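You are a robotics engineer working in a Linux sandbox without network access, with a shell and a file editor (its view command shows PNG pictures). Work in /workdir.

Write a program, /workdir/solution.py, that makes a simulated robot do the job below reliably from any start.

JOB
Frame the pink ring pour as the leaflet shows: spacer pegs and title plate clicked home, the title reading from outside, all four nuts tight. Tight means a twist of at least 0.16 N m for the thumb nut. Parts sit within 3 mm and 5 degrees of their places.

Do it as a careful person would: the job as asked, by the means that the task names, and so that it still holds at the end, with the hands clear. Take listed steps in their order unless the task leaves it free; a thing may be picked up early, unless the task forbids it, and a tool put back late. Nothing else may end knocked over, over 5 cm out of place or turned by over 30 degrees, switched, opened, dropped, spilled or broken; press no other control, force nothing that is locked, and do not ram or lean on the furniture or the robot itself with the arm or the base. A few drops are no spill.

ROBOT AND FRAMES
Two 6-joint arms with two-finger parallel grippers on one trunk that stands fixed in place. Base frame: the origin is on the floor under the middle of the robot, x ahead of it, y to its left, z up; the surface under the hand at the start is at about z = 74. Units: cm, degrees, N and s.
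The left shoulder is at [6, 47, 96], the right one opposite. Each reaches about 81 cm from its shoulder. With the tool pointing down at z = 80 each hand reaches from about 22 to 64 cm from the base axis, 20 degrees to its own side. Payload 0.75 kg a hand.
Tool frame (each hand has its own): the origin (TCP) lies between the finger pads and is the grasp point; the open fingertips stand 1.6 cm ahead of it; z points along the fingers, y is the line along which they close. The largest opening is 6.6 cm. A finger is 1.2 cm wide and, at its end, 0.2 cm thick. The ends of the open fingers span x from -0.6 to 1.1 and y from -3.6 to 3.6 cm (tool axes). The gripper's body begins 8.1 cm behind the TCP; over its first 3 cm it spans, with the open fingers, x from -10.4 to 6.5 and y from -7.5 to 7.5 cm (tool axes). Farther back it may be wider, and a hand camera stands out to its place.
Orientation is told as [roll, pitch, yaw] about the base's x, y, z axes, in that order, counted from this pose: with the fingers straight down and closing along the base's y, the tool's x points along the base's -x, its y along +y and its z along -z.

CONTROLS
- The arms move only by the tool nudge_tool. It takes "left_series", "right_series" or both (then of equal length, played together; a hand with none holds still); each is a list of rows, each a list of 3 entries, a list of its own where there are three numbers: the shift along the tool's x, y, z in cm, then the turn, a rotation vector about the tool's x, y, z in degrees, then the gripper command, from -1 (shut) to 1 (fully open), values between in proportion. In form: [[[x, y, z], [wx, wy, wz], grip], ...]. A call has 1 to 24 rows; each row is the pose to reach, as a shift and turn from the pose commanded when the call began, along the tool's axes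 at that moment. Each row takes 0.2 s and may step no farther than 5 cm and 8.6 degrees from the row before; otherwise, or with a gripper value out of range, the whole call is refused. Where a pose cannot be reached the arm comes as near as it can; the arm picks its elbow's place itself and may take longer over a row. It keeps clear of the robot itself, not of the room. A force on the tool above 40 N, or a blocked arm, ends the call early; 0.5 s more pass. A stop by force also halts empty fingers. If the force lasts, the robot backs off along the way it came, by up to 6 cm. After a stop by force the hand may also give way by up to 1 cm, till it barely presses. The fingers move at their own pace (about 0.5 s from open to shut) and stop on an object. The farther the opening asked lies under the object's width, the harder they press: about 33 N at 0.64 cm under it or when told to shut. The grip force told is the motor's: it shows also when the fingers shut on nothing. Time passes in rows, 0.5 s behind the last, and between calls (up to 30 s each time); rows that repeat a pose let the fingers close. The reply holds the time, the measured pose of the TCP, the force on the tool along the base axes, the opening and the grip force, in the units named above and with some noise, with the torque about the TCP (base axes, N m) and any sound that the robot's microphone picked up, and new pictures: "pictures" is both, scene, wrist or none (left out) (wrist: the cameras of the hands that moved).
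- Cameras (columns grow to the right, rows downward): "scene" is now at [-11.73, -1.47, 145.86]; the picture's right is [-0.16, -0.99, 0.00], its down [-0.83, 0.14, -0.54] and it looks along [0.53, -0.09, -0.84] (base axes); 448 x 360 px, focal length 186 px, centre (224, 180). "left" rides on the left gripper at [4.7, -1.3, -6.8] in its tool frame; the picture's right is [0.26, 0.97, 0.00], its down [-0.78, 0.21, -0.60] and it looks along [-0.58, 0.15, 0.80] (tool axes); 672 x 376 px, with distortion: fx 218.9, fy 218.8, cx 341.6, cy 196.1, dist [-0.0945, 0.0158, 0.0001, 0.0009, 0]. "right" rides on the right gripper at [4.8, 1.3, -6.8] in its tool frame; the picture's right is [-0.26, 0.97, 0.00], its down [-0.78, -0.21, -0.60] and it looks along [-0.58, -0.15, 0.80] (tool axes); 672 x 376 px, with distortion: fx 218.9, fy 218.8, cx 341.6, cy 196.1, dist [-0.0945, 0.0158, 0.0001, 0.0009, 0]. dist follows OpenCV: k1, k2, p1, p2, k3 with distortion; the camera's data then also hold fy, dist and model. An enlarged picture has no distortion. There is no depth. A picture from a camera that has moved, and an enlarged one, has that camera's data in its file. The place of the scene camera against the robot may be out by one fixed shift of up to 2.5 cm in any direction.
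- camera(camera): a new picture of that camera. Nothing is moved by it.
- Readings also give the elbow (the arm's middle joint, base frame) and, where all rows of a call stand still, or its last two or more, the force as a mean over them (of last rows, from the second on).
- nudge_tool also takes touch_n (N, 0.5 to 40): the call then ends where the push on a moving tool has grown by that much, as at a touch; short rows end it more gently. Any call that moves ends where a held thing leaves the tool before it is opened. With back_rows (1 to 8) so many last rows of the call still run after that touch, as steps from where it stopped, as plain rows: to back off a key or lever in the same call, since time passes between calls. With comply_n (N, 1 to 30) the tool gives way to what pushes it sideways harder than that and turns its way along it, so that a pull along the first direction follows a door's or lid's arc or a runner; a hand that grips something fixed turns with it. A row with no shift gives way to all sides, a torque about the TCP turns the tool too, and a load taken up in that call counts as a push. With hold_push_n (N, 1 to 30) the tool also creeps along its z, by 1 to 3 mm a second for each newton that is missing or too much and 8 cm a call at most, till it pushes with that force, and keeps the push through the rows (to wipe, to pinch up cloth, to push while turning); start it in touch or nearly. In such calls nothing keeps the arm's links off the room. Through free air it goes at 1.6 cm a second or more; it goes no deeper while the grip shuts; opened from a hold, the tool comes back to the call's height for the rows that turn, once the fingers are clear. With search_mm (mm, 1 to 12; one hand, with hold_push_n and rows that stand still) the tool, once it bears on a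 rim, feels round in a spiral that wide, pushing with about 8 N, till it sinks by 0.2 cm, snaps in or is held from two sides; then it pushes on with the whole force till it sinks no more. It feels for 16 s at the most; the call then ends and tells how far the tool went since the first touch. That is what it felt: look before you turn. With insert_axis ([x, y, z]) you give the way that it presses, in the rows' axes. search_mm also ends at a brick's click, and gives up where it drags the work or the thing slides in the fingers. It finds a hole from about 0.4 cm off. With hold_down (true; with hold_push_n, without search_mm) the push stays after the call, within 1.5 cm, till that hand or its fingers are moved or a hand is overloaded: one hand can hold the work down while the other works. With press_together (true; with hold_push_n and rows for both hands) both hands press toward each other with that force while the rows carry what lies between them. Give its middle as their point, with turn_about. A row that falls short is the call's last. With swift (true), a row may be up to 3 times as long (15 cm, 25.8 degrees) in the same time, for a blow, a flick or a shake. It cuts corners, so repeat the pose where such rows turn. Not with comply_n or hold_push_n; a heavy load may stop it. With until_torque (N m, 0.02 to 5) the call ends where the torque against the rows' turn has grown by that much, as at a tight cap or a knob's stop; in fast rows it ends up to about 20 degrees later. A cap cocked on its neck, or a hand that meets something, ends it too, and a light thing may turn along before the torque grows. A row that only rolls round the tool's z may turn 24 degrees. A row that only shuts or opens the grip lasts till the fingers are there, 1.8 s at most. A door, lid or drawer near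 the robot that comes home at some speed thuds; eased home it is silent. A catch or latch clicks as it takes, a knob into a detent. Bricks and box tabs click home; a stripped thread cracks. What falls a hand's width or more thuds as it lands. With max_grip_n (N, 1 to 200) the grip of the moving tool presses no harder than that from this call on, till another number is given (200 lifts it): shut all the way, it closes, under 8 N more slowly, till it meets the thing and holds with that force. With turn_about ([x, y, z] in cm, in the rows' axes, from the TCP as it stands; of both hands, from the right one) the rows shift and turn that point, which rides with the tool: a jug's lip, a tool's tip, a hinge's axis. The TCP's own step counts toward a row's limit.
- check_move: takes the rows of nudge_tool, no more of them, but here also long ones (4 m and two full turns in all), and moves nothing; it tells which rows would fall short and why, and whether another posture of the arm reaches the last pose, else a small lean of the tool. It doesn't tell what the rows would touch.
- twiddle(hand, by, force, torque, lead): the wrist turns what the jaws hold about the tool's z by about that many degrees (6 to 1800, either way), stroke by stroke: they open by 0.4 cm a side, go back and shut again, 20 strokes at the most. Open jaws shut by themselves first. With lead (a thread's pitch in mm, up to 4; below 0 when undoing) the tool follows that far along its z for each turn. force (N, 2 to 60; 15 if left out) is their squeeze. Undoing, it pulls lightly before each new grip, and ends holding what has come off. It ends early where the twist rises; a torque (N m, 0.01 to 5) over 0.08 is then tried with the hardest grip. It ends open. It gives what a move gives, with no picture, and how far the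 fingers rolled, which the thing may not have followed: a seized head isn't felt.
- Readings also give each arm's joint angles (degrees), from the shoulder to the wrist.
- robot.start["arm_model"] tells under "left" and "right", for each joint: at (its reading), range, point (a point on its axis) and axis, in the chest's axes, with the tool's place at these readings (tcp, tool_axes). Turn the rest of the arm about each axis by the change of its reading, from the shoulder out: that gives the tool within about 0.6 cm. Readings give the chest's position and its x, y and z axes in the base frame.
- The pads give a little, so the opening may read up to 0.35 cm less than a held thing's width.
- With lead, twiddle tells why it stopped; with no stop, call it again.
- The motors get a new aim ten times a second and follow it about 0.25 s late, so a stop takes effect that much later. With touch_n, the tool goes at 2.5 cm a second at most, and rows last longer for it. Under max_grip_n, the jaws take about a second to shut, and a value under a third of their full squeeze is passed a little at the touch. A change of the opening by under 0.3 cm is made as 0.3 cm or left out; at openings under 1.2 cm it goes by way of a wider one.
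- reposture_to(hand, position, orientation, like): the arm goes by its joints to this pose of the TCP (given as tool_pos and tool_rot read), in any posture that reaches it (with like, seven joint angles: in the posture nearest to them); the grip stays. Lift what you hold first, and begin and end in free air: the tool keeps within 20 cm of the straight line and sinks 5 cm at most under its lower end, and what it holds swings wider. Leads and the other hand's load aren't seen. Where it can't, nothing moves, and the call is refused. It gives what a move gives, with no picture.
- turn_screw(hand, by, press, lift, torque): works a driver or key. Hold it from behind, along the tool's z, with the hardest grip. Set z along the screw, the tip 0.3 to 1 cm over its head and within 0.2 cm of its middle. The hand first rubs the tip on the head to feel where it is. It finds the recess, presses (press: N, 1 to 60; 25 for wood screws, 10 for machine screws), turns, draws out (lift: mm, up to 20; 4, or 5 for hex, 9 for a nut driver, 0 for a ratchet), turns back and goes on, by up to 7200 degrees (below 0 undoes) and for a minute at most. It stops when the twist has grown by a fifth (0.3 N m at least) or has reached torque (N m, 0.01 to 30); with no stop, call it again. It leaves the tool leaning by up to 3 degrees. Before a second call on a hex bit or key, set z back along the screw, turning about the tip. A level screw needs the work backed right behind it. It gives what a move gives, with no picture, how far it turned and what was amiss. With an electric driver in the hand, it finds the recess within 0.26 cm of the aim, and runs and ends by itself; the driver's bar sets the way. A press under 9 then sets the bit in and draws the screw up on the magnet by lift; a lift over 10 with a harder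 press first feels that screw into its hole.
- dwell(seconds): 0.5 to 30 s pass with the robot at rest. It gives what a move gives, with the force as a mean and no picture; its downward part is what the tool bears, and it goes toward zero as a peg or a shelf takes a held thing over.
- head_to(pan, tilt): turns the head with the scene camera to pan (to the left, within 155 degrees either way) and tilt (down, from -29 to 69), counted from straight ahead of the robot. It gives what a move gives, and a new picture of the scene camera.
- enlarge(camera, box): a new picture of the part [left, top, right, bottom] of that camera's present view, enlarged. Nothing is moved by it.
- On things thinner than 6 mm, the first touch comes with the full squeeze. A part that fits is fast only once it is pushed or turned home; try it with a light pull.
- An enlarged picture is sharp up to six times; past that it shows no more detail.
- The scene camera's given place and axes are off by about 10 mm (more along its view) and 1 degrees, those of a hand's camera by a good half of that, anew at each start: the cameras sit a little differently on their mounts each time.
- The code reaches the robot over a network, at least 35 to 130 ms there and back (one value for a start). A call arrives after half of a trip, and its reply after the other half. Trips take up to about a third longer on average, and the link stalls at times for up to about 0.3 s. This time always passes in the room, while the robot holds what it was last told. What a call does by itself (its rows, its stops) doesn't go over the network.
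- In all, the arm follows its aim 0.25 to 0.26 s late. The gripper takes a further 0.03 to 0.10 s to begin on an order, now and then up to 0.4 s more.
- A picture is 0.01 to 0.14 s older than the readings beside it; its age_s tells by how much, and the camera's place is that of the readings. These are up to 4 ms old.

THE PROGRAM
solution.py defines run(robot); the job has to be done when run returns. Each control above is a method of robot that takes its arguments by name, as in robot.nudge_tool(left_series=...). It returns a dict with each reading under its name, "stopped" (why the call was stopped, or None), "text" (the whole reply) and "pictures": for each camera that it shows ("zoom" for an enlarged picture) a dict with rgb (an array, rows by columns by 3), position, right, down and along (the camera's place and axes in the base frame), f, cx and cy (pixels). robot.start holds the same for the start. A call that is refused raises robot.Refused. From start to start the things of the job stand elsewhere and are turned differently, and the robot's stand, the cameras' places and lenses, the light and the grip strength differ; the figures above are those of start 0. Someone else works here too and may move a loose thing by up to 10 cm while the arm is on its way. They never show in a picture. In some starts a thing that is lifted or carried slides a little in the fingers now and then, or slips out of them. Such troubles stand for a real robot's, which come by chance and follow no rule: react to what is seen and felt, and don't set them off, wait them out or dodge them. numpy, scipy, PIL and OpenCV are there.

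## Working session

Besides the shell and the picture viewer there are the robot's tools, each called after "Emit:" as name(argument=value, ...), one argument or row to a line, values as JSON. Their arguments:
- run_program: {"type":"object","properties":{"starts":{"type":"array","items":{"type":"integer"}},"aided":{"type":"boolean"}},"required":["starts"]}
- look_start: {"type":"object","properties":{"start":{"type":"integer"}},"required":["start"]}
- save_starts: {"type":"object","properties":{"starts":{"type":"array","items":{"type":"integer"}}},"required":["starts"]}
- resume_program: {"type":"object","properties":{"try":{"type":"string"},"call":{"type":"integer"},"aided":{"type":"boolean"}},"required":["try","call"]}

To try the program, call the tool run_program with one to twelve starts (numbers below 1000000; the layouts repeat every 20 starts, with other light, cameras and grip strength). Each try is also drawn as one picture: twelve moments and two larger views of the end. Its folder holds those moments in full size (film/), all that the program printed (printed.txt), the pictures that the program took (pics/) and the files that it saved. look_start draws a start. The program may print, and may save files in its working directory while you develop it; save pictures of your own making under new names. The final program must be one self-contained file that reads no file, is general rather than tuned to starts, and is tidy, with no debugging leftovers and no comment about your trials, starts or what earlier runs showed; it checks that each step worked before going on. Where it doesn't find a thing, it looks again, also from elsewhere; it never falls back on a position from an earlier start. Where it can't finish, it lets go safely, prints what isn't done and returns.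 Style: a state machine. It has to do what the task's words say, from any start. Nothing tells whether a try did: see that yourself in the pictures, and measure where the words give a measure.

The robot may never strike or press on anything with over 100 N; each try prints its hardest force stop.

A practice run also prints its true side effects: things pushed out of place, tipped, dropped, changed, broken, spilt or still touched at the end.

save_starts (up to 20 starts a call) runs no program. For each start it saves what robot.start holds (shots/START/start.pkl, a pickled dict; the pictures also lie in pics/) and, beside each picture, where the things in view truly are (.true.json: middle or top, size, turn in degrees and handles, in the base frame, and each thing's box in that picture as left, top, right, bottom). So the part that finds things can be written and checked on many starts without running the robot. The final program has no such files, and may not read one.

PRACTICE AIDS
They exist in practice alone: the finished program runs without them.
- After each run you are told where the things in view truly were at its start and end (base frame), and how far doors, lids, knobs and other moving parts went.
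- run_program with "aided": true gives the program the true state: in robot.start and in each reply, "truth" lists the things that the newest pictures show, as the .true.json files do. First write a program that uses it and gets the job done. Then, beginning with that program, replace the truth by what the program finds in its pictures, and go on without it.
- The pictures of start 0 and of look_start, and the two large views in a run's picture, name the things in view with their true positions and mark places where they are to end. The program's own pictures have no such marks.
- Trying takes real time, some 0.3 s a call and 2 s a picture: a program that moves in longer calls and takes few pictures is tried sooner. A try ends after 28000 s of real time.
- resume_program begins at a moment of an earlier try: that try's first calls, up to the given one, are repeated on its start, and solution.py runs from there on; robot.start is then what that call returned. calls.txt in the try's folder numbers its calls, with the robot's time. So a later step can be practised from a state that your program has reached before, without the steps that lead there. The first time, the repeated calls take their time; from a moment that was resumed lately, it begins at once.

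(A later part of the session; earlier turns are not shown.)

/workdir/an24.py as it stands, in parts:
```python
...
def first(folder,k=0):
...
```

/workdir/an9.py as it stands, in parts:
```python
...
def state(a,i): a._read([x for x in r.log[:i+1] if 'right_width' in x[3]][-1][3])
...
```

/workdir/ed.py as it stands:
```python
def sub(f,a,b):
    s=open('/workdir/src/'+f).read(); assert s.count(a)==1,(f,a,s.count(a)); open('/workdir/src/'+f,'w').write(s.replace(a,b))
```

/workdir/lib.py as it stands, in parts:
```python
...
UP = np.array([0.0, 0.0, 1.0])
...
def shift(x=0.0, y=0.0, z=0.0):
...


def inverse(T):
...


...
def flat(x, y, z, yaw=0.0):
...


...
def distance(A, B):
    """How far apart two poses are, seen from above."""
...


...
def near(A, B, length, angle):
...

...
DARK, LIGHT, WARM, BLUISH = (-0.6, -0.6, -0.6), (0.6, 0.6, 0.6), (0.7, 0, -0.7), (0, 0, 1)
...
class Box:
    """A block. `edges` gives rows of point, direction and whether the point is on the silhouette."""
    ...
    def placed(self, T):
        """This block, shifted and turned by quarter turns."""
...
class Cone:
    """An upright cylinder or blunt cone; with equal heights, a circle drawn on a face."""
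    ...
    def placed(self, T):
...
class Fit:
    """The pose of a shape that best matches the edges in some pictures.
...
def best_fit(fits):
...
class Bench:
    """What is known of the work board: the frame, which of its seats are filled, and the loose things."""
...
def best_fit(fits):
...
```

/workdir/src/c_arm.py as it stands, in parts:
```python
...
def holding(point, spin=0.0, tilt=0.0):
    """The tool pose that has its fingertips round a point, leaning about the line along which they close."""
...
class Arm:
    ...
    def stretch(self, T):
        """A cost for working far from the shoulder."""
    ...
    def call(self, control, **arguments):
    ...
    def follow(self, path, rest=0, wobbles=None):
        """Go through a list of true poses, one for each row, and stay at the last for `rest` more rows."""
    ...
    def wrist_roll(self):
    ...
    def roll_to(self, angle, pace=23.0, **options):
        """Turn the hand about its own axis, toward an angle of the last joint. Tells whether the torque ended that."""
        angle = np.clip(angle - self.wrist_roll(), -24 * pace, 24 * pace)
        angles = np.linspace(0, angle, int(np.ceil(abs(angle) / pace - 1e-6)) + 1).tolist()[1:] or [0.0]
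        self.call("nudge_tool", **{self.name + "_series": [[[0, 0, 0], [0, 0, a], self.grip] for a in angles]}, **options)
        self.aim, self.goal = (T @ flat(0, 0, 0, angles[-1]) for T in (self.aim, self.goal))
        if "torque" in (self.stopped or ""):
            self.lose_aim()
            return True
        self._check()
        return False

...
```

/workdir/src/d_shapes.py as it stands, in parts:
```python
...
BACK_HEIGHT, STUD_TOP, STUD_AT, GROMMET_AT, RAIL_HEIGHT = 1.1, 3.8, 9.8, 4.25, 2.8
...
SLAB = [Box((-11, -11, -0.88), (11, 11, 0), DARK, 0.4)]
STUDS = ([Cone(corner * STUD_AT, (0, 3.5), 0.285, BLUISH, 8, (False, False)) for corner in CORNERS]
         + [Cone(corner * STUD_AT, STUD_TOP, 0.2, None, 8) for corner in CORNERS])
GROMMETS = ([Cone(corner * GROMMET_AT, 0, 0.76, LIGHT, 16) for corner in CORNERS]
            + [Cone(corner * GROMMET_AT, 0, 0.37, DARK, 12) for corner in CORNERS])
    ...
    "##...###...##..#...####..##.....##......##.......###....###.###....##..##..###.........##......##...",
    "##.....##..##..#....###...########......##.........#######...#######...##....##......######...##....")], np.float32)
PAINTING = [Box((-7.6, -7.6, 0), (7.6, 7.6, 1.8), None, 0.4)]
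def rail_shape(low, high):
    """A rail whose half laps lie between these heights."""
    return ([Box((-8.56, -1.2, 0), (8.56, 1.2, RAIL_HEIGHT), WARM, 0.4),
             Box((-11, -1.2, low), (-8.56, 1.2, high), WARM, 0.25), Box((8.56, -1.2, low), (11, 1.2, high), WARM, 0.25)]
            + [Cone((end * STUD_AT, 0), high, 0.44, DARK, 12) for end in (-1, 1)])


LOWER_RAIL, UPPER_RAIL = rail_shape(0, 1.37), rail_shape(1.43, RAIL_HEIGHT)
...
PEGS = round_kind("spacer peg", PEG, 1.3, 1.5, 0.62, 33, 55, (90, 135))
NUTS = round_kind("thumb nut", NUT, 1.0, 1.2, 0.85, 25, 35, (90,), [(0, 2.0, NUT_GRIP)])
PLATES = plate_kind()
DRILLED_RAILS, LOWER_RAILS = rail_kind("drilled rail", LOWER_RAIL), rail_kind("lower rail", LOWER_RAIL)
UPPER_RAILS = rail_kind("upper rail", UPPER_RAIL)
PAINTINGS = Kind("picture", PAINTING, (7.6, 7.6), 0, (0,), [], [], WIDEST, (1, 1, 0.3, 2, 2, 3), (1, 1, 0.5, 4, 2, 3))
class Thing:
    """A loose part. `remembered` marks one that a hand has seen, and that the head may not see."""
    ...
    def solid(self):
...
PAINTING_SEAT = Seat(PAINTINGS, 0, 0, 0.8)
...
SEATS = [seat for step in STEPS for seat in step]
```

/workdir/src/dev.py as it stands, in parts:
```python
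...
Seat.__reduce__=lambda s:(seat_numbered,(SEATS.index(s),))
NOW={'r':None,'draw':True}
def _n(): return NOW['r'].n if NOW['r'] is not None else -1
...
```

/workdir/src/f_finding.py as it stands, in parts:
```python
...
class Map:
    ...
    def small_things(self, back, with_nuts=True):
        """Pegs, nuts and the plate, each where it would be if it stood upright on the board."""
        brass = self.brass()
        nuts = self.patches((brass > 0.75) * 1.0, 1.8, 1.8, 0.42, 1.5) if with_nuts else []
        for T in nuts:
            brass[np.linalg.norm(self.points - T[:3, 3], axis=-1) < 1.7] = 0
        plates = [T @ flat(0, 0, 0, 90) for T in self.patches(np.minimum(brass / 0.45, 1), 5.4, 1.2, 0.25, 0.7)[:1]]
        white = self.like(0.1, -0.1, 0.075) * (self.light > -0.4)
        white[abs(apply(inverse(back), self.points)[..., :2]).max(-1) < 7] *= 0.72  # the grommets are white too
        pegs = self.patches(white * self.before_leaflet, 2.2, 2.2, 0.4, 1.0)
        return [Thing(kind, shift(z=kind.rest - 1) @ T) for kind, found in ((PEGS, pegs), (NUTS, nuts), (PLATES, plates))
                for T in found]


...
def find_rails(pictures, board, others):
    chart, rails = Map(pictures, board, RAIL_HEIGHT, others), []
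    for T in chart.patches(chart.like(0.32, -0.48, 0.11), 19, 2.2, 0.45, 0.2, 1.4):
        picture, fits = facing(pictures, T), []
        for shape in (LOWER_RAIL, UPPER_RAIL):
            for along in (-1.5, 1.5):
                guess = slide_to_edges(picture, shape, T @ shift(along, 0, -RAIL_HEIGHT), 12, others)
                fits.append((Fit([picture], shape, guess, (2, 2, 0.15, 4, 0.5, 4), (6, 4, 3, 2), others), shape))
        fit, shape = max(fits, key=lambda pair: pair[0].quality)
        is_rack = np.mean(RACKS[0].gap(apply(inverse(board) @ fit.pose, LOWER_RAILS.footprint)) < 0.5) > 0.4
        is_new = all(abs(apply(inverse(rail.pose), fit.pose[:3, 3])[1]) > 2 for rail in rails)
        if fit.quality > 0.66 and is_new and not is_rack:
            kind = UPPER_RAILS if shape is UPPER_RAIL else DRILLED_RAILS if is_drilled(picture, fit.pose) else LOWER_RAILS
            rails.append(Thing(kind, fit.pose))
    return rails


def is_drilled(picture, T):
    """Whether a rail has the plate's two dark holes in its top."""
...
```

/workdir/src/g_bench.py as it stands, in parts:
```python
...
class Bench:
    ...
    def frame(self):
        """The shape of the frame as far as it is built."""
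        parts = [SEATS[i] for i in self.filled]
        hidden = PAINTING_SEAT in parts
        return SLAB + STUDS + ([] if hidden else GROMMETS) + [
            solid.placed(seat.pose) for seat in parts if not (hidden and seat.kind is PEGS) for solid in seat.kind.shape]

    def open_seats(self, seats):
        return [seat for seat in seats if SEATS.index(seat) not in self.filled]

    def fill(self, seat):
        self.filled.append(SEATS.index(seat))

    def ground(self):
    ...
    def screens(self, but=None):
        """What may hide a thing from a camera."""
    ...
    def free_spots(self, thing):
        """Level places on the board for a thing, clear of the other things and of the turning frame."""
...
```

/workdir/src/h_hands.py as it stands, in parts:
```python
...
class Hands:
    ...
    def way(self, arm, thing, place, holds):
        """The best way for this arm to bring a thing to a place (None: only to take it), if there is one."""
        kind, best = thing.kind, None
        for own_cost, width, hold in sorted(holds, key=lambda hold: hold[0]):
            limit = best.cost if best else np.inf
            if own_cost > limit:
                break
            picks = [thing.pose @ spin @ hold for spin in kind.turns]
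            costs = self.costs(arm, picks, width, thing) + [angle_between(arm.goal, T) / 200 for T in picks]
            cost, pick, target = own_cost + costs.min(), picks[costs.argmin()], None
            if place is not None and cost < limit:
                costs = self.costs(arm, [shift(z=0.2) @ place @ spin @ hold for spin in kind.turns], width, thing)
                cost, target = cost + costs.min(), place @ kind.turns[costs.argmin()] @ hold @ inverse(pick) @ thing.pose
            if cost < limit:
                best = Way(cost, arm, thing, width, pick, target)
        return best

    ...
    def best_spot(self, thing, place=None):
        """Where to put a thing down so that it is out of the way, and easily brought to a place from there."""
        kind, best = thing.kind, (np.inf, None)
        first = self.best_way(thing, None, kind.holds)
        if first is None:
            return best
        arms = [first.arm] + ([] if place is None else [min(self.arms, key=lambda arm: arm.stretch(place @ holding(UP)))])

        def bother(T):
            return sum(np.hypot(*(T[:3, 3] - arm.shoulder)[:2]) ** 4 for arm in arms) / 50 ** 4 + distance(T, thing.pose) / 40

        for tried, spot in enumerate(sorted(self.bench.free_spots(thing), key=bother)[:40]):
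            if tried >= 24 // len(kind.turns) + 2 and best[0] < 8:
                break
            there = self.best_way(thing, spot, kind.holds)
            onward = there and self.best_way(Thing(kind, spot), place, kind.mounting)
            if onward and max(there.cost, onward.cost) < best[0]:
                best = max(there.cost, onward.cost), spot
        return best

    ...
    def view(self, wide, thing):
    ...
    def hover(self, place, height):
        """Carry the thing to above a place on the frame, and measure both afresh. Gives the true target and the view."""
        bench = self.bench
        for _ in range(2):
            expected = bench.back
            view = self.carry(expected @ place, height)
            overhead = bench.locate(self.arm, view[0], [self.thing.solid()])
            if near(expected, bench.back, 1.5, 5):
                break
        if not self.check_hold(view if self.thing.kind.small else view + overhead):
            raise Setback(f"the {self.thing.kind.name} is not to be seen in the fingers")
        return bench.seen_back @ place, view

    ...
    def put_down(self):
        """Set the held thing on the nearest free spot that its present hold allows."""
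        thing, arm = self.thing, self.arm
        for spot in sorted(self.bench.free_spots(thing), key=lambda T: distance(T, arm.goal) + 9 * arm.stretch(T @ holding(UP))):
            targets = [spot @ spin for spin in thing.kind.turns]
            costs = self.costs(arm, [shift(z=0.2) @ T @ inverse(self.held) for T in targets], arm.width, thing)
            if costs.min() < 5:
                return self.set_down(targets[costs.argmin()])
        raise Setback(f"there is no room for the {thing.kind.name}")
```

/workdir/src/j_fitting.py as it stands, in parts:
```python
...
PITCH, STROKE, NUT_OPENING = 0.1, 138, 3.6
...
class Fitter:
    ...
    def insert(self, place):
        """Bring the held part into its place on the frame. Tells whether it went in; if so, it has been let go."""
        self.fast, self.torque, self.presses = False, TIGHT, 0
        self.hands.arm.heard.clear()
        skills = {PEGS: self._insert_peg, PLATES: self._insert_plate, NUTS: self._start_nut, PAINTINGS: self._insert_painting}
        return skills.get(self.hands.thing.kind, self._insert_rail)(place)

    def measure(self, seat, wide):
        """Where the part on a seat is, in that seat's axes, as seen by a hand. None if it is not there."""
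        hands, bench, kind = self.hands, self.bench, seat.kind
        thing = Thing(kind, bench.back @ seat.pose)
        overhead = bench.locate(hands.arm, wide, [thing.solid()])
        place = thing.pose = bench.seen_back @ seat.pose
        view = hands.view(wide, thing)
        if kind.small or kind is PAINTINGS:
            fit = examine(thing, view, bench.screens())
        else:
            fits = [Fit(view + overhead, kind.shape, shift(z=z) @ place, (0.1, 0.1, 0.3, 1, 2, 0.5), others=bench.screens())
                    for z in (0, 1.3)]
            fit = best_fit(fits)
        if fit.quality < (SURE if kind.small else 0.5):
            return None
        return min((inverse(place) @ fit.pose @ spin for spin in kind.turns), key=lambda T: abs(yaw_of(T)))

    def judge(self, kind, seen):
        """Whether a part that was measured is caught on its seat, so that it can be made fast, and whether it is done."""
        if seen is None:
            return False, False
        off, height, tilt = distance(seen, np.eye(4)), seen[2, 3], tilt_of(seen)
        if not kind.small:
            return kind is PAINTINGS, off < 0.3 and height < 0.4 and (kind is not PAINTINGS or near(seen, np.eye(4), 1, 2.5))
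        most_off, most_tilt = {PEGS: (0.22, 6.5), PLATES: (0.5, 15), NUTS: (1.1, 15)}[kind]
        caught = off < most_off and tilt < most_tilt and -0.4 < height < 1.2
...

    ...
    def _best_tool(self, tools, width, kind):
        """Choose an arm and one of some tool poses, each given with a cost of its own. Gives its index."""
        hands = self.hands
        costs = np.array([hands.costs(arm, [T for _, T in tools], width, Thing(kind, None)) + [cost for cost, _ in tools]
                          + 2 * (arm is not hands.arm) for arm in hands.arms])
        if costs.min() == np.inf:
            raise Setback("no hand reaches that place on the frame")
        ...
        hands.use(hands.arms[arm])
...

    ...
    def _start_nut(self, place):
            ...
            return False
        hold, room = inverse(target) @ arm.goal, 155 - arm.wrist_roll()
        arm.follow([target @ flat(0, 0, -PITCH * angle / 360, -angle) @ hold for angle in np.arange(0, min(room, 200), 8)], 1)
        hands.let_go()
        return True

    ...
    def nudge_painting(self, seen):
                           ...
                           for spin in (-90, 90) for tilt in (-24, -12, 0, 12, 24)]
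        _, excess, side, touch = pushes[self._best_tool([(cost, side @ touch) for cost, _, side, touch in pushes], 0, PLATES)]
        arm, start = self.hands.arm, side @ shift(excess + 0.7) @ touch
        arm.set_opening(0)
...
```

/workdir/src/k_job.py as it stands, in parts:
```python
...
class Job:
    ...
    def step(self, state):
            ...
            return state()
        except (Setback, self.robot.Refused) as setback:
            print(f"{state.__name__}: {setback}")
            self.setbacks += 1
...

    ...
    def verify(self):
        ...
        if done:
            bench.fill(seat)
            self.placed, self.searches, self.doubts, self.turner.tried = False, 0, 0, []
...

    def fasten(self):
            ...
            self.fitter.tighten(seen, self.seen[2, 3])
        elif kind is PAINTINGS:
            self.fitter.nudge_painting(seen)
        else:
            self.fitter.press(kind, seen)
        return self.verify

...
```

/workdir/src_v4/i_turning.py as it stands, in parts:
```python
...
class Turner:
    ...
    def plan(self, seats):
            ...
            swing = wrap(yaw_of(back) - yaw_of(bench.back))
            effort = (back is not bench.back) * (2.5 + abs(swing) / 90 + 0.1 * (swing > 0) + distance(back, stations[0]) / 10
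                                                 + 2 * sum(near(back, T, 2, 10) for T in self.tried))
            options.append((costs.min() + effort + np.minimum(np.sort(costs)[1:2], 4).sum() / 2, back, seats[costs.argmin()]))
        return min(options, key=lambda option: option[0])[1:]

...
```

Emit:
run_program(
  starts=[0,2,7],
)

```text
start 0: the program ran to its end; ended at 142 s after 95 calls; force stops 0; side effects: none; picture: runs/047_start0/film.png
truly, at the start (base frame, cm): frame back middle [46.8, -11.0, 77.0], turned -90.0 degrees; pink ring pour middle [49.8, 12.5, 77.9], turned -90.0 degrees; drilled rail middle [48.8, -49.9, 75.9], turned 172.0 degrees; plain rail middle [48.7, -27.0, 76.0], turned 180.0 degrees; plain rail middle [48.7, -32.6, 76.0], turned 180.0 degrees; plain rail middle [48.7, -43.8, 76.0], turned 180.0 degrees; spacer peg middle [37.8, 23.2, 75.9], turned 96.0 degrees; spacer peg middle [31.6, 27.6, 75.3], turned -103.0 degrees; spacer peg middle [30.9, 5.4, 75.9], turned -122.0 degrees; spacer peg middle [31.8, 0.9, 75.9], turned -92.0 degrees; thumb nut middle [28.8, -32.0, 75.2], turned 134.0 degrees; thumb nut middle [28.9, -25.2, 75.2], turned 63.0 degrees; thumb nut middle [34.0, -49.7, 74.9], turned -66.0 degrees; thumb nut middle [30.2, -49.6, 75.0], turned -162.0 degrees; title plate middle [31.0, -18.4, 75.1], turned 66.0 degrees; framing work board middle [45.0, -11.0, 75.5], turned -90.0 degrees
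truly, at the end (base frame, cm): frame back middle [46.8, -11.0, 77.0], turned -90.0 degrees; pink ring pour middle [49.7, 12.5, 77.9], turned -90.0 degrees; drilled rail middle [48.8, -49.9, 75.9], turned 172.0 degrees; plain rail middle [48.8, -27.0, 76.0], turned -180.0 degrees; plain rail middle [48.8, -32.6, 76.0], turned -180.0 degrees; plain rail middle [48.8, -43.8, 76.0], turned -180.0 degrees; spacer peg middle [37.8, 23.2, 75.9], turned 96.0 degrees; spacer peg middle [31.6, 27.6, 75.3], turned -103.0 degrees; spacer peg middle [30.9, 5.4, 75.9], turned -122.0 degrees; spacer peg middle [31.8, 0.9, 75.9], turned -92.0 degrees; thumb nut middle [28.8, -32.0, 75.2], turned 134.0 degrees; thumb nut middle [28.9, -25.2, 75.2], turned 63.0 degrees; thumb nut middle [34.0, -49.7, 74.9], turned -66.0 degrees; thumb nut middle [30.2, -49.6, 75.0], turned -162.0 degrees; title plate middle [34.5, -8.3, 75.1], turned 84.0 degrees
TOOK [ 30.82 -18.74  75.53 155.11   3.47]
TOOK [ 32.8  -13.    75.43 178.4   20.01]

start 2: the program ran to its end; ended at 195 s after 121 calls; force stops 0; side effects: frame peg0 on the floor; picture: runs/047_start2/film.png
truly, at the start (base frame, cm): frame back middle [46.8, -6.0, 77.0], turned -90.0 degrees; pink ring pour middle [49.7, 17.5, 77.9], turned -90.0 degrees; drilled rail middle [48.8, -33.2, 76.0], turned -180.0 degrees; plain rail middle [48.8, -22.0, 76.0], turned -180.0 degrees; plain rail middle [48.8, -27.6, 76.0], turned -180.0 degrees; plain rail middle [48.8, -38.8, 76.0], turned -180.0 degrees; spacer peg middle [30.8, 6.7, 75.9], turned -129.0 degrees; spacer peg middle [42.0, 32.3, 75.3], turned 30.0 degrees; spacer peg middle [30.8, 16.7, 75.9], turned 145.0 degrees; spacer peg middle [34.4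, 21.7, 75.8], turned -53.0 degrees; thumb nut middle [30.0, -20.0, 75.2], turned 71.0 degrees; thumb nut middle [46.1, -45.3, 74.6], turned -128.0 degrees; thumb nut middle [31.7, -13.2, 75.2], turned -54.0 degrees; thumb nut middle [31.0, -45.3, 74.6], turned 6.0 degrees; title plate middle [30.6, -1.7, 75.1], turned -98.0 degrees; framing work board middle [45.0, -6.0, 75.5], turned -90.0 degrees
truly, at the end (base frame, cm): frame back middle [46.8, -6.0, 77.0], turned -90.0 degrees; pink ring pour middle [49.7, 17.5, 77.9], turned -90.0 degrees; drilled rail middle [48.8, -33.2, 76.0], turned -180.0 degrees; plain rail middle [48.8, -22.0, 76.0], turned -180.0 degrees; plain rail middle [48.8, -27.6, 76.0], turned -180.0 degrees; plain rail middle [48.8, -38.8, 76.0], turned -180.0 degrees; spacer peg middle [42.0, 32.3, 75.3], turned 30.0 degrees; spacer peg middle [30.8, 16.7, 75.9], turned 145.0 degrees; spacer peg middle [34.4, 21.7, 75.8], turned -53.0 degrees; thumb nut middle [30.0, -20.0, 75.2], turned 71.0 degrees; thumb nut middle [46.1, -45.3, 74.6], turned -128.0 degrees; thumb nut middle [31.7, -13.2, 75.2], turned -54.0 degrees; thumb nut middle [31.0, -45.3, 74.6], turned 6.0 degrees; title plate middle [31.2, 6.2, 75.1], turned -88.0 degrees
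TOOK [30.12 -1.8  75.53 -8.82 45.37]
TOOK [ 32.89   2.96  75.49 -40.8   39.96]
TOOK [32.23  5.56 75.67  1.3   0.45]

start 7: the program ran to its end; ended at 173 s after 114 calls; force stops 0; side effects: none; picture: runs/047_start7/film.png
truly, at the start (base frame, cm): frame back middle [46.8, -6.0, 77.0], turned -90.0 degrees; pink ring pour middle [49.8, 17.5, 77.9], turned -90.0 degrees; drilled rail middle [48.7, -33.2, 76.0], turned 180.0 degrees; plain rail middle [48.7, -22.0, 76.0], turned 180.0 degrees; plain rail middle [48.7, -27.6, 76.0], turned 180.0 degrees; plain rail middle [48.7, -38.8, 76.0], turned 180.0 degrees; spacer peg middle [37.0, 32.6, 75.3], turned 84.0 degrees; spacer peg middle [29.6, 21.4, 75.9], turned -159.0 degrees; spacer peg middle [30.3, 0.4, 75.9], turned -15.0 degrees; spacer peg middle [32.2, 10.7, 75.9], turned 14.0 degrees; thumb nut middle [32.3, -12.6, 75.2], turned 80.0 degrees; thumb nut middle [32.2, -37.8, 75.2], turned -38.0 degrees; thumb nut middle [41.1, -45.0, 74.9], turned 106.0 degrees; thumb nut middle [30.1, -42.4, 75.2], turned 100.0 degrees; title plate middle [32.0, -28.9, 75.1], turned -153.0 degrees; framing work board middle [45.0, -6.0, 75.5], turned -90.0 degrees
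truly, at the end (base frame, cm): frame back middle [46.8, -6.0, 77.0], turned -90.0 degrees; pink ring pour middle [49.8, 17.5, 77.9], turned -90.0 degrees; drilled rail middle [48.8, -33.2, 76.0], turned 180.0 degrees; plain rail middle [48.8, -22.0, 76.0], turned 180.0 degrees; plain rail middle [48.8, -27.6, 76.0], turned 180.0 degrees; plain rail middle [48.8, -38.8, 76.0], turned 180.0 degrees; spacer peg middle [37.0, 32.6, 75.3], turned 84.0 degrees; spacer peg middle [29.6, 21.4, 75.9], turned -159.0 degrees; spacer peg middle [30.3, 0.4, 75.9], turned -15.0 degrees; spacer peg middle [32.2, 10.7, 75.9], turned 14.0 degrees; thumb nut middle [32.3, -12.6, 75.2], turned 81.0 degrees; title plate middle [33.1, -6.1, 75.8], turned -132.0 degrees; framing work board middle [45.0, -6.0, 75.5], turned -90.0 degrees; leaflet middle [73.4, -11.0, 87.3], turned -88.0 degrees
TOOK [ 31.93 -29.05  75.71 -62.93   1.54]
TOOK [ 32.45 -10.23  75.51 -62.53  40.03]
seen [ 33.46  -6.3   75.74 -51.3   43.62]
seen [ 33.47  -6.27  75.7  -51.14  43.48]
seen [ 33.48  -6.28  75.73 -51.32  43.55]
seen [ 33.48  -6.31  75.69 -51.19  43.39]
seen [ 33.46  -6.29  75.72 -51.02  43.45]
```

```bash
cd /workdir; tail -30 runs/047_start7/out.txt | cut -c1-220; ls runs/047_start7 | tail -12; cat pp.py
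```

```text
== #0 0s prepare
  learned left 9 offsets [ 0.41 -0.36  0.39 -0.94 -1.35 -0.38] back [47.02 -5.97 75.8  -0.04  0.  ]
  learned right 9 offsets [ 0.49  0.32 -0.24 -2.54  0.71  0.97] back [46.8  -6.22 75.72 -0.18  0.  ]
== #51 87s survey
  watch #52 True [46.8  -6.22 75.72 -0.18  0.  ] 0.0s
  survey 1.8s picture [49.9 17.3 -0.2]; drilled rail [ 48.6 -33.4  -0.2]; upper rail [ 48.6 -39.   -0.2]; lower rail [ 48.7 -22.2  -0.2]; upper rail [ 48.7 -27.9  -0.2]; spacer peg [37.2 32.5 -0.3]; spacer peg [32.6 10.5
  examine title plate #58 q 1.00 [ 31.93 -29.05  75.71 -62.93   1.54] (was [ 31.83 -28.86  75.72 121.92   0.  ]) 0.2s
  grasp right #64 tip [ 31.94 -29.05  75.12] miss [0.04 0.02 0.04] rot [-0.27  0.09 -0.33] F [2.3 1.1 2.6] w 1.51
  watch #70 True [46.8  -6.22 75.72 -0.18  0.  ] 0.0s
  survey 1.8s picture [49.9 17.3 -0.2]; upper rail [ 48.6 -39.   -0.2]; drilled rail [ 48.6 -33.4  -0.2]; lower rail [ 48.7 -22.2  -0.2]; upper rail [ 48.7 -27.9  -0.2]; spacer peg [37.1 32.5 -0.3]; spacer peg [30.1 21.5
  examine title plate #77 q 0.97 [ 32.45 -10.23  75.51 -62.53  40.03] (was [ 32.13 -10.07  75.72 121.94   0.  ]) 0.2s
  grasp right #87 tip [32.81 -9.72 75.75] miss [0.48 0.27 1.4 ] rot [ 0.27 -0.47  0.  ] F [-2.4 -5.  16. ] w 5.67
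  watch #93 True [46.83 -6.2  75.72 -0.23  0.  ] 0.0s
  survey 1.8s picture [49.9 17.3 -0.2]; upper rail [ 48.6 -39.   -0.2]; drilled rail [ 48.6 -33.4  -0.2]; lower rail [ 48.7 -22.2  -0.2]; upper rail [ 48.7 -27.8  -0.2]; spacer peg [37.1 32.5 -0.3]; spacer peg [30.1 21.6
  examine title plate #99 q 0.82 [ 33.4   -6.41  75.74 -50.57  43.5 ] (was [ 33.35  -6.26  75.72 144.15   0.  ]) 1.2s
  examine title plate #102 q 0.89 [ 33.46  -6.3   75.74 -51.3   43.62] (was [ 33.4   -6.41  75.74 -50.57  43.5 ]) 0.2s
  examine title plate #105 q 0.90 [ 33.47  -6.27  75.7  -51.14  43.48] (was [ 33.46  -6.3   75.74 -51.3   43.62]) 0.2s
  examine title plate #108 q 0.90 [ 33.48  -6.28  75.73 -51.32  43.55] (was [ 33.47  -6.27  75.7  -51.14  43.48]) 0.2s
  examine title plate #111 q 0.87 [ 33.48  -6.31  75.69 -51.19  43.39] (was [ 33.48  -6.28  75.73 -51.32  43.55]) 1.1s
  examine title plate #114 q 0.90 [ 33.46  -6.29  75.72 -51.02  43.45] (was [ 33.48  -6.31  75.69 -51.19  43.39]) 0.2s
f_0102_ex0.jpg
f_0105_ex0.jpg
f_0108_ex0.jpg
f_0111_ex0.jpg
f_0114_ex0.jpg
film
film.png
log.pkl
out.txt
pics
printed.txt
solution.py
"""pp.py cols scale folder:n[:cam] ... : show the pictures of some calls"""
from lib import *
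import functools
@functools.lru_cache(None)
def rp(f): return Replay('runs/'+f)
def pic(folder,n):
    r=rp(folder); i=[e[0] for e in r.log].index(n); ps=r.get(i)['pictures']; im=list(ps.values())[0]['rgb'][...,::-1].copy()
    cv2.putText(im,'%s #%d'%(folder[4:],n),(4,14),0,0.5,(0,255,255),1); return im
if __name__=='__main__':
    ims=[]; 
    for a in sys.argv[3:]:
        f,ns=a.split(':'); ims+=[pic(f,int(n)) for n in ns.split(',')]
    ims=[cv2.resize(i,None,fx=376/i.shape[0],fy=376/i.shape[0],interpolation=cv2.INTER_AREA)[:,:672] for i in ims]
    sheet(ims,int(sys.argv[1]),sc=float(sys.argv[2]))
```

```bash
cd /workdir; awk 'length>120 {print FILENAME": "FNR": "length}' src/[a-z]_*.py; python3 -m pyflakes --version 2>&1 | head -1; python3 -m pylint --version 2>&1 | head -1
```

```text
src/c_arm.py: 282: 122
src/d_shapes.py: 26: 121
src/f_finding.py: 73: 121
src/f_finding.py: 102: 122
src/g_bench.py: 46: 121
src/h_hands.py: 68: 121
src/h_hands.py: 82: 122
src/h_hands.py: 85: 126
src/h_hands.py: 233: 121
src/h_hands.py: 291: 129
src/i_turning.py: 37: 125
src/i_turning.py: 39: 126
src/j_fitting.py: 30: 126
src/j_fitting.py: 43: 124
src/j_fitting.py: 51: 122
src/j_fitting.py: 56: 125
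src/j_fitting.py: 99: 121
src/j_fitting.py: 175: 126
src/j_fitting.py: 282: 126
python3.13: No module named pyflakes
python3.13: No module named pylint
```

```bash
cd /workdir; python3 - <<'E'
from ed import sub
sub('c_arm.py','''        self.call("nudge_tool", **{self.name + "_series": [[[0, 0, 0], [0, 0, a], self.grip] for a in angles]}, **options)
''','''        rows = [[[0, 0, 0], [0, 0, a], self.grip] for a in angles]
        self.call("nudge_tool", **{self.name + "_series": rows}, **options)
''')
sub('d_shapes.py','''    return ([Box((-8.56, -1.2, 0), (8.56, 1.2, RAIL_HEIGHT), WARM, 0.4),
             Box((-11, -1.2, low), (-8.56, 1.2, high), WARM, 0.25), Box((8.56, -1.2, low), (11, 1.2, high), WARM, 0.25)]
            + [Cone((end * STUD_AT, 0), high, 0.44, DARK, 12) for end in (-1, 1)])
''','''    laps = [Box((start, -1.2, low), (end, 1.2, high), WARM, 0.25) for start, end in ((-11, -8.56), (8.56, 11))]
    holes = [Cone((side * STUD_AT, 0), high, 0.44, DARK, 12) for side in (-1, 1)]
    return [Box((-8.56, -1.2, 0), (8.56, 1.2, RAIL_HEIGHT), WARM, 0.4)] + laps + holes
''')
sub('f_finding.py','''        return [Thing(kind, shift(z=kind.rest - 1) @ T) for kind, found in ((PEGS, pegs), (NUTS, nuts), (PLATES, plates))
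                for T in found]
''','''        found = (PEGS, pegs), (NUTS, nuts), (PLATES, plates)
        return [Thing(kind, shift(z=kind.rest - 1) @ T) for kind, poses in found for T in poses]
''')
sub('f_finding.py','''            kind = UPPER_RAILS if shape is UPPER_RAIL else DRILLED_RAILS if is_drilled(picture, fit.pose) else LOWER_RAILS
            rails.append(Thing(kind, fit.pose))
''','''            lower = DRILLED_RAILS if is_drilled(picture, fit.pose) else LOWER_RAILS
            rails.append(Thing(UPPER_RAILS if shape is UPPER_RAIL else lower, fit.pose))
''')
sub('g_bench.py','''        parts = [SEATS[i] for i in self.filled]
        hidden = PAINTING_SEAT in parts
        return SLAB + STUDS + ([] if hidden else GROMMETS) + [
            solid.placed(seat.pose) for seat in parts if not (hidden and seat.kind is PEGS) for solid in seat.kind.shape]

    def open_seats(self, seats):
        return [seat for seat in seats if SEATS.index(seat) not in self.filled]

    def fill(self, seat):
        self.filled.append(SEATS.index(seat))
''','''        covered = PAINTING_SEAT in self.filled
        seats = [seat for seat in self.filled if not (covered and seat.kind is PEGS)]
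        parts = [solid.placed(seat.pose) for seat in seats for solid in seat.kind.shape]
        return SLAB + STUDS + ([] if covered else GROMMETS) + parts

    def open_seats(self, seats):
        return [seat for seat in seats if seat not in self.filled]
''')
sub('k_job.py','bench.fill(seat)','bench.filled.append(seat)')
sub('h_hands.py','''                cost, target = cost + costs.min(), place @ kind.turns[costs.argmin()] @ hold @ inverse(pick) @ thing.pose
''','''                cost += costs.min()
                target = place @ kind.turns[costs.argmin()] @ hold @ inverse(pick) @ thing.pose
''')
sub('h_hands.py','''        arms = [first.arm] + ([] if place is None else [min(self.arms, key=lambda arm: arm.stretch(place @ holding(UP)))])

        def bother(T):
            return sum(np.hypot(*(T[:3, 3] - arm.shoulder)[:2]) ** 4 for arm in arms) / 50 ** 4 + distance(T, thing.pose) / 40
''','''        arms = [first.arm]
        if place is not None:
            arms.append(min(self.arms, key=lambda arm: arm.stretch(place @ holding(UP))))

        def bother(T):
            reaches = [np.hypot(*(T[:3, 3] - arm.shoulder)[:2]) for arm in arms]
            return sum((reach / 50) ** 4 for reach in reaches) + distance(T, thing.pose) / 40
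''')
sub('h_hands.py','''"""Carry the thing to above a place on the frame, and measure both afresh. Gives the true target and the view."""''',
'''"""Carry the thing to above a place on the frame and measure both afresh. Gives the target and the view."""''')
sub('h_hands.py','''        for spot in sorted(self.bench.free_spots(thing), key=lambda T: distance(T, arm.goal) + 9 * arm.stretch(T @ holding(UP))):
''','''        spots = self.bench.free_spots(thing)
        for spot in sorted(spots, key=lambda T: distance(T, arm.goal) + 9 * arm.stretch(T @ holding(UP))):
''')
sub('i_turning.py','''            effort = (back is not bench.back) * (2.5 + abs(swing) / 90 + 0.1 * (swing > 0) + distance(back, stations[0]) / 10
                                                 + 2 * sum(near(back, T, 2, 10) for T in self.tried))
            options.append((costs.min() + effort + np.minimum(np.sort(costs)[1:2], 4).sum() / 2, back, seats[costs.argmin()]))
''','''            effort = 2.5 + abs(swing) / 90 + 0.1 * (swing > 0) + distance(back, stations[0]) / 10
            effort += 2 * sum(near(back, T, 2, 10) for T in self.tried)
            second = np.minimum(np.sort(costs)[1:2], 4).sum() / 2
            options.append((costs.min() + second + effort * (back is not bench.back), back, seats[costs.argmin()]))
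''')
sub('j_fitting.py','''        skills = {PEGS: self._insert_peg, PLATES: self._insert_plate, NUTS: self._start_nut, PAINTINGS: self._insert_painting}
''','''        skills = {PEGS: self._insert_peg, PAINTINGS: self._insert_painting, NUTS: self._start_nut,
                  PLATES: self._insert_plate}
''')
sub('j_fitting.py','''            fits = [Fit(view + overhead, kind.shape, shift(z=z) @ place, (0.1, 0.1, 0.3, 1, 2, 0.5), others=bench.screens())
                    for z in (0, 1.3)]
            fit = best_fit(fits)
''','''            fit = best_fit(Fit(view + overhead, kind.shape, shift(z=z) @ place, (0.1, 0.1, 0.3, 1, 2, 0.5),
                               others=bench.screens()) for z in (0, 1.3))
''')
sub('j_fitting.py','''"""Whether a part that was measured is caught on its seat, so that it can be made fast, and whether it is done."""''',
'''"""Whether a measured part is caught on its seat, so that it can be made fast, and whether it is done."""''')
sub('j_fitting.py','''        if not kind.small:
            return kind is PAINTINGS, off < 0.3 and height < 0.4 and (kind is not PAINTINGS or near(seen, np.eye(4), 1, 2.5))
''','''        if kind is PAINTINGS:
            return True, height < 0.4 and near(seen, np.eye(4), 0.3, 2.5)
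        if not kind.small:
            return False, off < 0.3 and height < 0.4
''')
sub('j_fitting.py','''        costs = np.array([hands.costs(arm, [T for _, T in tools], width, Thing(kind, None)) + [cost for cost, _ in tools]
                          + 2 * (arm is not hands.arm) for arm in hands.arms])
''','''        own_costs, poses = zip(*tools)
        costs = np.array([hands.costs(arm, poses, width, Thing(kind, None)) + own_costs + 2 * (arm is not hands.arm)
                          for arm in hands.arms])
''')
sub('j_fitting.py','''        hold, room = inverse(target) @ arm.goal, 155 - arm.wrist_roll()
        arm.follow([target @ flat(0, 0, -PITCH * angle / 360, -angle) @ hold for angle in np.arange(0, min(room, 200), 8)], 1)
''','''        hold, angles = inverse(target) @ arm.goal, np.arange(0, np.clip(155 - arm.wrist_roll(), 1, 200), 8)
        arm.follow([target @ flat(0, 0, -PITCH * angle / 360, -angle) @ hold for angle in angles], rest=1)
''')
sub('j_fitting.py','''        _, excess, side, touch = pushes[self._best_tool([(cost, side @ touch) for cost, _, side, touch in pushes], 0, PLATES)]
''','''        tools = [(cost, side @ touch) for cost, _, side, touch in pushes]
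        _, excess, side, touch = pushes[self._best_tool(tools, 0, PLATES)]
''')
E
grep -n "filled\|\.fill(" src/*.py twin.py | grep -v "^src/g_bench" | cut -c1-170; awk 'length>120 {print FILENAME": "FNR": "length}' src/[a-z]_*.py; cat twin.py
```

```text
src/dev.py:188:    print('END steps %d setbacks %d t %.0f filled %d'%(job.steps,job.setbacks,r.t,len(job.bench.filled) if job.bench else 0))
src/dev.py:189:    print('END steps %d setbacks %d t %.0f filled %d'%(job.steps,job.setbacks,r.t,len(job.bench.filled) if job.bench else 0),file=sys.__stdout__)
src/i_turning.py:9:        self.tried = []  # where the frame was to be brought since a seat was last filled
src/k_job.py:12:        self.seat = None  # the seat that is being filled
src/k_job.py:201:            bench.filled.append(seat)
twin.py:73:        print(start,'filled',len(job.bench.filled),'setb',job.setbacks,'t %.0f calls %d cpu %.0f'%(r.t,r.n,time.process_time()-t),'skew',job.fitter.skew,'worst
src/d_shapes.py: 26: 121
"""Kinematic stand-in for the robot, with perfect vision: checks the logic only."""
import lib, sys, io, contextlib, pickle, collections
from lib import *
NOW['draw']=False
class Twin:
    class Refused(Exception): pass
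    def __init__(s,start):
        s.start=pickle.load(open('shots/%d/start.pkl'%start,'rb')); s.n=0; s.t=0; s.job=None
        s.T={a:pose(Rotation.from_euler('xyz',s.start[a+'_tool_rot'],degrees=True).as_matrix()@TOOL_DOWN,s.start[a+'_tool_pos']) for a in('left','right')}
        s.w={'left':6.6,'right':6.6}; s.pics=s.start['pictures']; s.worst=99; s.turned=0
    def reply(s,**k):
        s.n+=1; r={'text':'heard: snap','stopped':None}
        for a in s.job.arms:
            q=a.backward(s.T[a.name]); T=a.forward(q+a._sag(q)-FRICTION*a.play-a.brace)
            r[a.name+'_tool_pos']=T[:3,3]; r[a.name+'_tool_rot']=Rotation.from_matrix(T[:3,:3]@TOOL_DOWN).as_euler('xyz',degrees=True)
            r[a.name+'_width']=s.w[a.name]; r[a.name+'_contact_force']=[0,0,0]
        r.update(k); return r
    def nudge_tool(s,until_torque=None,**k):
        (key,rows),=k.items(); a=key[:-7]; assert 1<=len(rows)<=24
        last=np.eye(4); arm=s.job.arms[a=='right']; stopped=None
        for i,(p,w,g) in enumerate(rows):
            D=twist(np.r_[p,w]); d=twist_of(inverse(last)@D); last=D
            assert np.linalg.norm(d[:3])<=5 and (np.linalg.norm(d[3:])<=8.6 or np.linalg.norm(d[:5])<1e-6 and abs(d[5])<=24),d
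            q=arm.backward(s.T[a]@D); m=min((q-LIMITS[:,0]).min(),(LIMITS[:,1]-q).min())
            if m<s.worst: s.worst=m; s.where=(s.job.state_name,a,q.round())
            if until_torque:
                s.turned+=d[5]
                if s.turned>2000+20*(until_torque>0.15): stopped='torque'; s.turned*=until_torque<0.15; break
        s.T[a]=s.T[a]@D; s.t+=0.2*(i+1)+0.65
        if stopped: q=arm.backward(s.T[a]); s.T[a]=arm.forward(q)
        s.w[a]=max((g+1)*3.3,1.75 if s.job.state_name=='take_painting' or s.job.hands.thing else 0)
        return s.reply(stopped=stopped)
    def reposture_to(s,hand,position,orientation,like):
        s.T[hand]=pose(Rotation.from_euler('xyz',orientation,degrees=True).as_matrix()@TOOL_DOWN,position); s.t+=1.2; return s.reply()
    def camera(s,camera):
        p=dict(s.pics[camera]); r=s.reply(); s.t+=.2
        if camera!='scene':
            C=pose(Rotation.from_euler('xyz',r[camera+'_tool_rot'],degrees=True).as_matrix()@TOOL_DOWN,r[camera+'_tool_pos'])@MOUNTS[camera]
            p.update(position=C[:3,3],right=C[:3,0],down=C[:3,1],along=C[:3,2])
        return dict(r,pictures={camera:p,'zoom':p})
    def enlarge(s,camera,box): return s.camera(camera)
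class FakeFit:
    def __init__(s,pictures,shape,guess,*a,**k): s.pose,s.quality,s.count,s.outlines=guess,0.9,500,[]
lib.Fit=FakeFit; lib.slide_to_edges=lambda p,s,g,*a,**k:g; lib.examine=lambda t,*a,**k:FakeFit(0,0,t.pose); lib.checkpoint=lambda job,tag:print('==',job.robot.n,'%.0f'%job.robot.t,tag)
Hands.shut_on=lambda h,w,n:(h.arm.open_to(0),h.arm.robot.w.__setitem__(h.arm.name,w))
Bench.survey=lambda b:None; Bench._find_board=lambda b:None
_measure=Fitter.measure
def measure(f,seat,wide):
    T=_measure(f,seat,wide); return shift(z=0.55*(seat.kind is NUTS and not f.fast))@T
Fitter.measure=measure
def build(start):
    r=Twin(start); job=r.job=Job(r); job.state_name='x'
    ts=json.load(open('shots/%d/pics/000_scene.true.json'%start))['things']; by=lambda n:[t for t in ts if t['name']==n]
    fb=by('frame back')[0]; back=flat(*fb['centre'][:2],75.7,wrap(fb['yaw']+90,90)); job.overview.wide=Picture(r.start['pictures']['scene'])
    b=job.bench=Bench(job.overview,back,back); wb=by('framing work board')[0]; b.board=flat(*wb['centre'][:2],74.6,wrap(wb['yaw']+90,90))@shift(1.75)
    for t in ts:
        x,y,_=t['centre']; lo,hi=t['foot_top_z']; n=t['name']
        if n=='spacer peg': b.loose.append(Thing(PEGS,flat(x,y,hi-1.1)))
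        if n=='thumb nut': b.loose.append(Thing(NUTS,flat(x,y,hi)))
        if n=='title plate': b.loose.append(Thing(PLATES,flat(x,y,lo+1.1,t['yaw']+90)))
        if n=='pink ring pour': b.loose.append(Thing(PAINTINGS,flat(x,y,lo,wrap(t['yaw']+90,90))))
        if 'rail' in n: b.loose.append(Thing(DRILLED_RAILS if 'dri' in n else UPPER_RAILS if t['tilt']>90 else LOWER_RAILS,flat(x,y,lo,t['yaw'])))
    job.hands=Hands(job.arms,b); job.turner,job.fitter=Turner(job.hands),Fitter(job.hands)
    for a in job.arms: a.resync(); a.park()
    return r,job
if __name__=='__main__':
    for start in map(int,sys.argv[1:]):
        r,job=build(start); t=time.process_time(); NOW['stop']=lambda j,n:j.setbacks>5 or j.steps>200
        with open('v/twin%d.txt'%start,'w') as f, contextlib.redirect_stdout(f):
            try: job.run(job.choose)
            except Stop: pass
        L=open('v/twin%d.txt'%start).read().split('\n'); c=collections.Counter(l.split()[3] for l in L if l.startswith('=='))
        print(start,'filled',len(job.bench.filled),'setb',job.setbacks,'t %.0f calls %d cpu %.0f'%(r.t,r.n,time.process_time()-t),'skew',job.fitter.skew,'worst %.1f'%r.worst,r.where,{k:c[k] for k in('relay','turn_frame','make_room','take','fasten')},[l for l in L if l and not l.startswith((' ','=='))][:4],flush=True)
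```

```bash
cd /workdir; python3 - <<'E'
from ed import sub
sub('d_shapes.py','''######...##....")], np.float32)''','''######...##....",
)], np.float32)''')
sub('k_job.py','''        except (Setback, self.robot.Refused) as setback:
            print(f"{state.__name__}: {setback}")''','''        except (Setback, self.robot.Refused, np.linalg.LinAlgError) as setback:
            print(f"{state.__name__}: {setback}")''')
sub('dev.py','''NOW={'r':None,'draw':True}''','''def _setb(b,d): b.__dict__.update(d); b.filled=[SEATS[s] if isinstance(s,int) else s for s in b.filled]
Bench.__setstate__=_setb
NOW={'r':None,'draw':True}''')
E
./mk.sh x1.py; (python3 twin.py 0 1 2 3 4 5 > /tmp/o1 2>&1 &  python3 twin.py 6 7 8 10 11 12 > /tmp/o2 2>&1; wait); cat /tmp/o1 /tmp/o2 | cut -c1-300
```

```text
0 filled 14 setb 0 t 1252 calls 812 cpu 21 skew 10 worst 7.1 ('take', 'right', array([ 49.,  14., 111.,  -0.,  53., 163.])) {'relay': 2, 'turn_frame': 5, 'make_room': 4, 'take': 15, 'fasten': 4} ['The picture is framed.']
1 filled 14 setb 0 t 1248 calls 811 cpu 19 skew 0 worst 6.1 ('insert', 'right', array([ 60.,  61.,  40.,   7.,  68., -32.])) {'relay': 0, 'turn_frame': 5, 'make_room': 4, 'take': 13, 'fasten': 4} ['The picture is framed.']
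2 filled 14 setb 0 t 1242 calls 808 cpu 19 skew 0 worst 5.5 ('insert', 'left', array([48., 62., 46., -1., 49.,  3.])) {'relay': 1, 'turn_frame': 6, 'make_room': 3, 'take': 14, 'fasten': 4} ['The picture is framed.']
3 filled 14 setb 0 t 1224 calls 793 cpu 19 skew 0 worst 5.5 ('insert', 'left', array([48., 62., 46., -1., 49.,  3.])) {'relay': 0, 'turn_frame': 6, 'make_room': 3, 'take': 13, 'fasten': 4} ['The picture is framed.']
4 filled 14 setb 0 t 1309 calls 856 cpu 22 skew 15 worst 5.1 ('insert', 'right', array([39., 62., 43.,  2., 59., -7.])) {'relay': 2, 'turn_frame': 6, 'make_room': 5, 'take': 15, 'fasten': 4} ['The picture is framed.']
5 filled 14 setb 0 t 1276 calls 836 cpu 19 skew 0 worst 4.8 ('insert', 'left', array([43., 62., 47.,  2., 39., -3.])) {'relay': 0, 'turn_frame': 7, 'make_room': 4, 'take': 13, 'fasten': 4} ['The picture is framed.']
6 filled 14 setb 0 t 1301 calls 851 cpu 20 skew 15 worst 7.5 ('insert', 'right', array([40., 60., 50.,  3., 47., -6.])) {'relay': 2, 'turn_frame': 6, 'make_room': 4, 'take': 15, 'fasten': 4} ['The picture is framed.']
7 filled 14 setb 0 t 1265 calls 825 cpu 20 skew 0 worst 5.5 ('insert', 'left', array([48., 62., 46., -1., 49.,  3.])) {'relay': 1, 'turn_frame': 6, 'make_room': 4, 'take': 14, 'fasten': 4} ['The picture is framed.']
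8 filled 14 setb 0 t 1286 calls 851 cpu 20 skew 0 worst 6.1 ('insert', 'left', array([ 38.,  61.,  44.,   8.,  72., 110.])) {'relay': 0, 'turn_frame': 7, 'make_room': 4, 'take': 13, 'fasten': 4} ['The picture is framed.']
10 filled 14 setb 0 t 1206 calls 790 cpu 19 skew 10 worst 7.0 ('take', 'right', array([66., 60., 45., -7., 58., 23.])) {'relay': 1, 'turn_frame': 5, 'make_room': 4, 'take': 14, 'fasten': 4} ['The picture is framed.']
11 filled 14 setb 0 t 1302 calls 866 cpu 20 skew 0 worst 6.9 ('insert', 'left', array([ 50.,  60.,  46.,   7.,  70., 122.])) {'relay': 0, 'turn_frame': 7, 'make_room': 4, 'take': 13, 'fasten': 4} ['The picture is framed.']
12 filled 14 setb 0 t 1221 calls 801 cpu 20 skew 0 worst 6.3 ('insert', 'left', array([ 51.,  61.,  45.,   7.,  70., 123.])) {'relay': 0, 'turn_frame': 5, 'make_room': 3, 'take': 13, 'fasten': 4} ['The picture is framed.']
```

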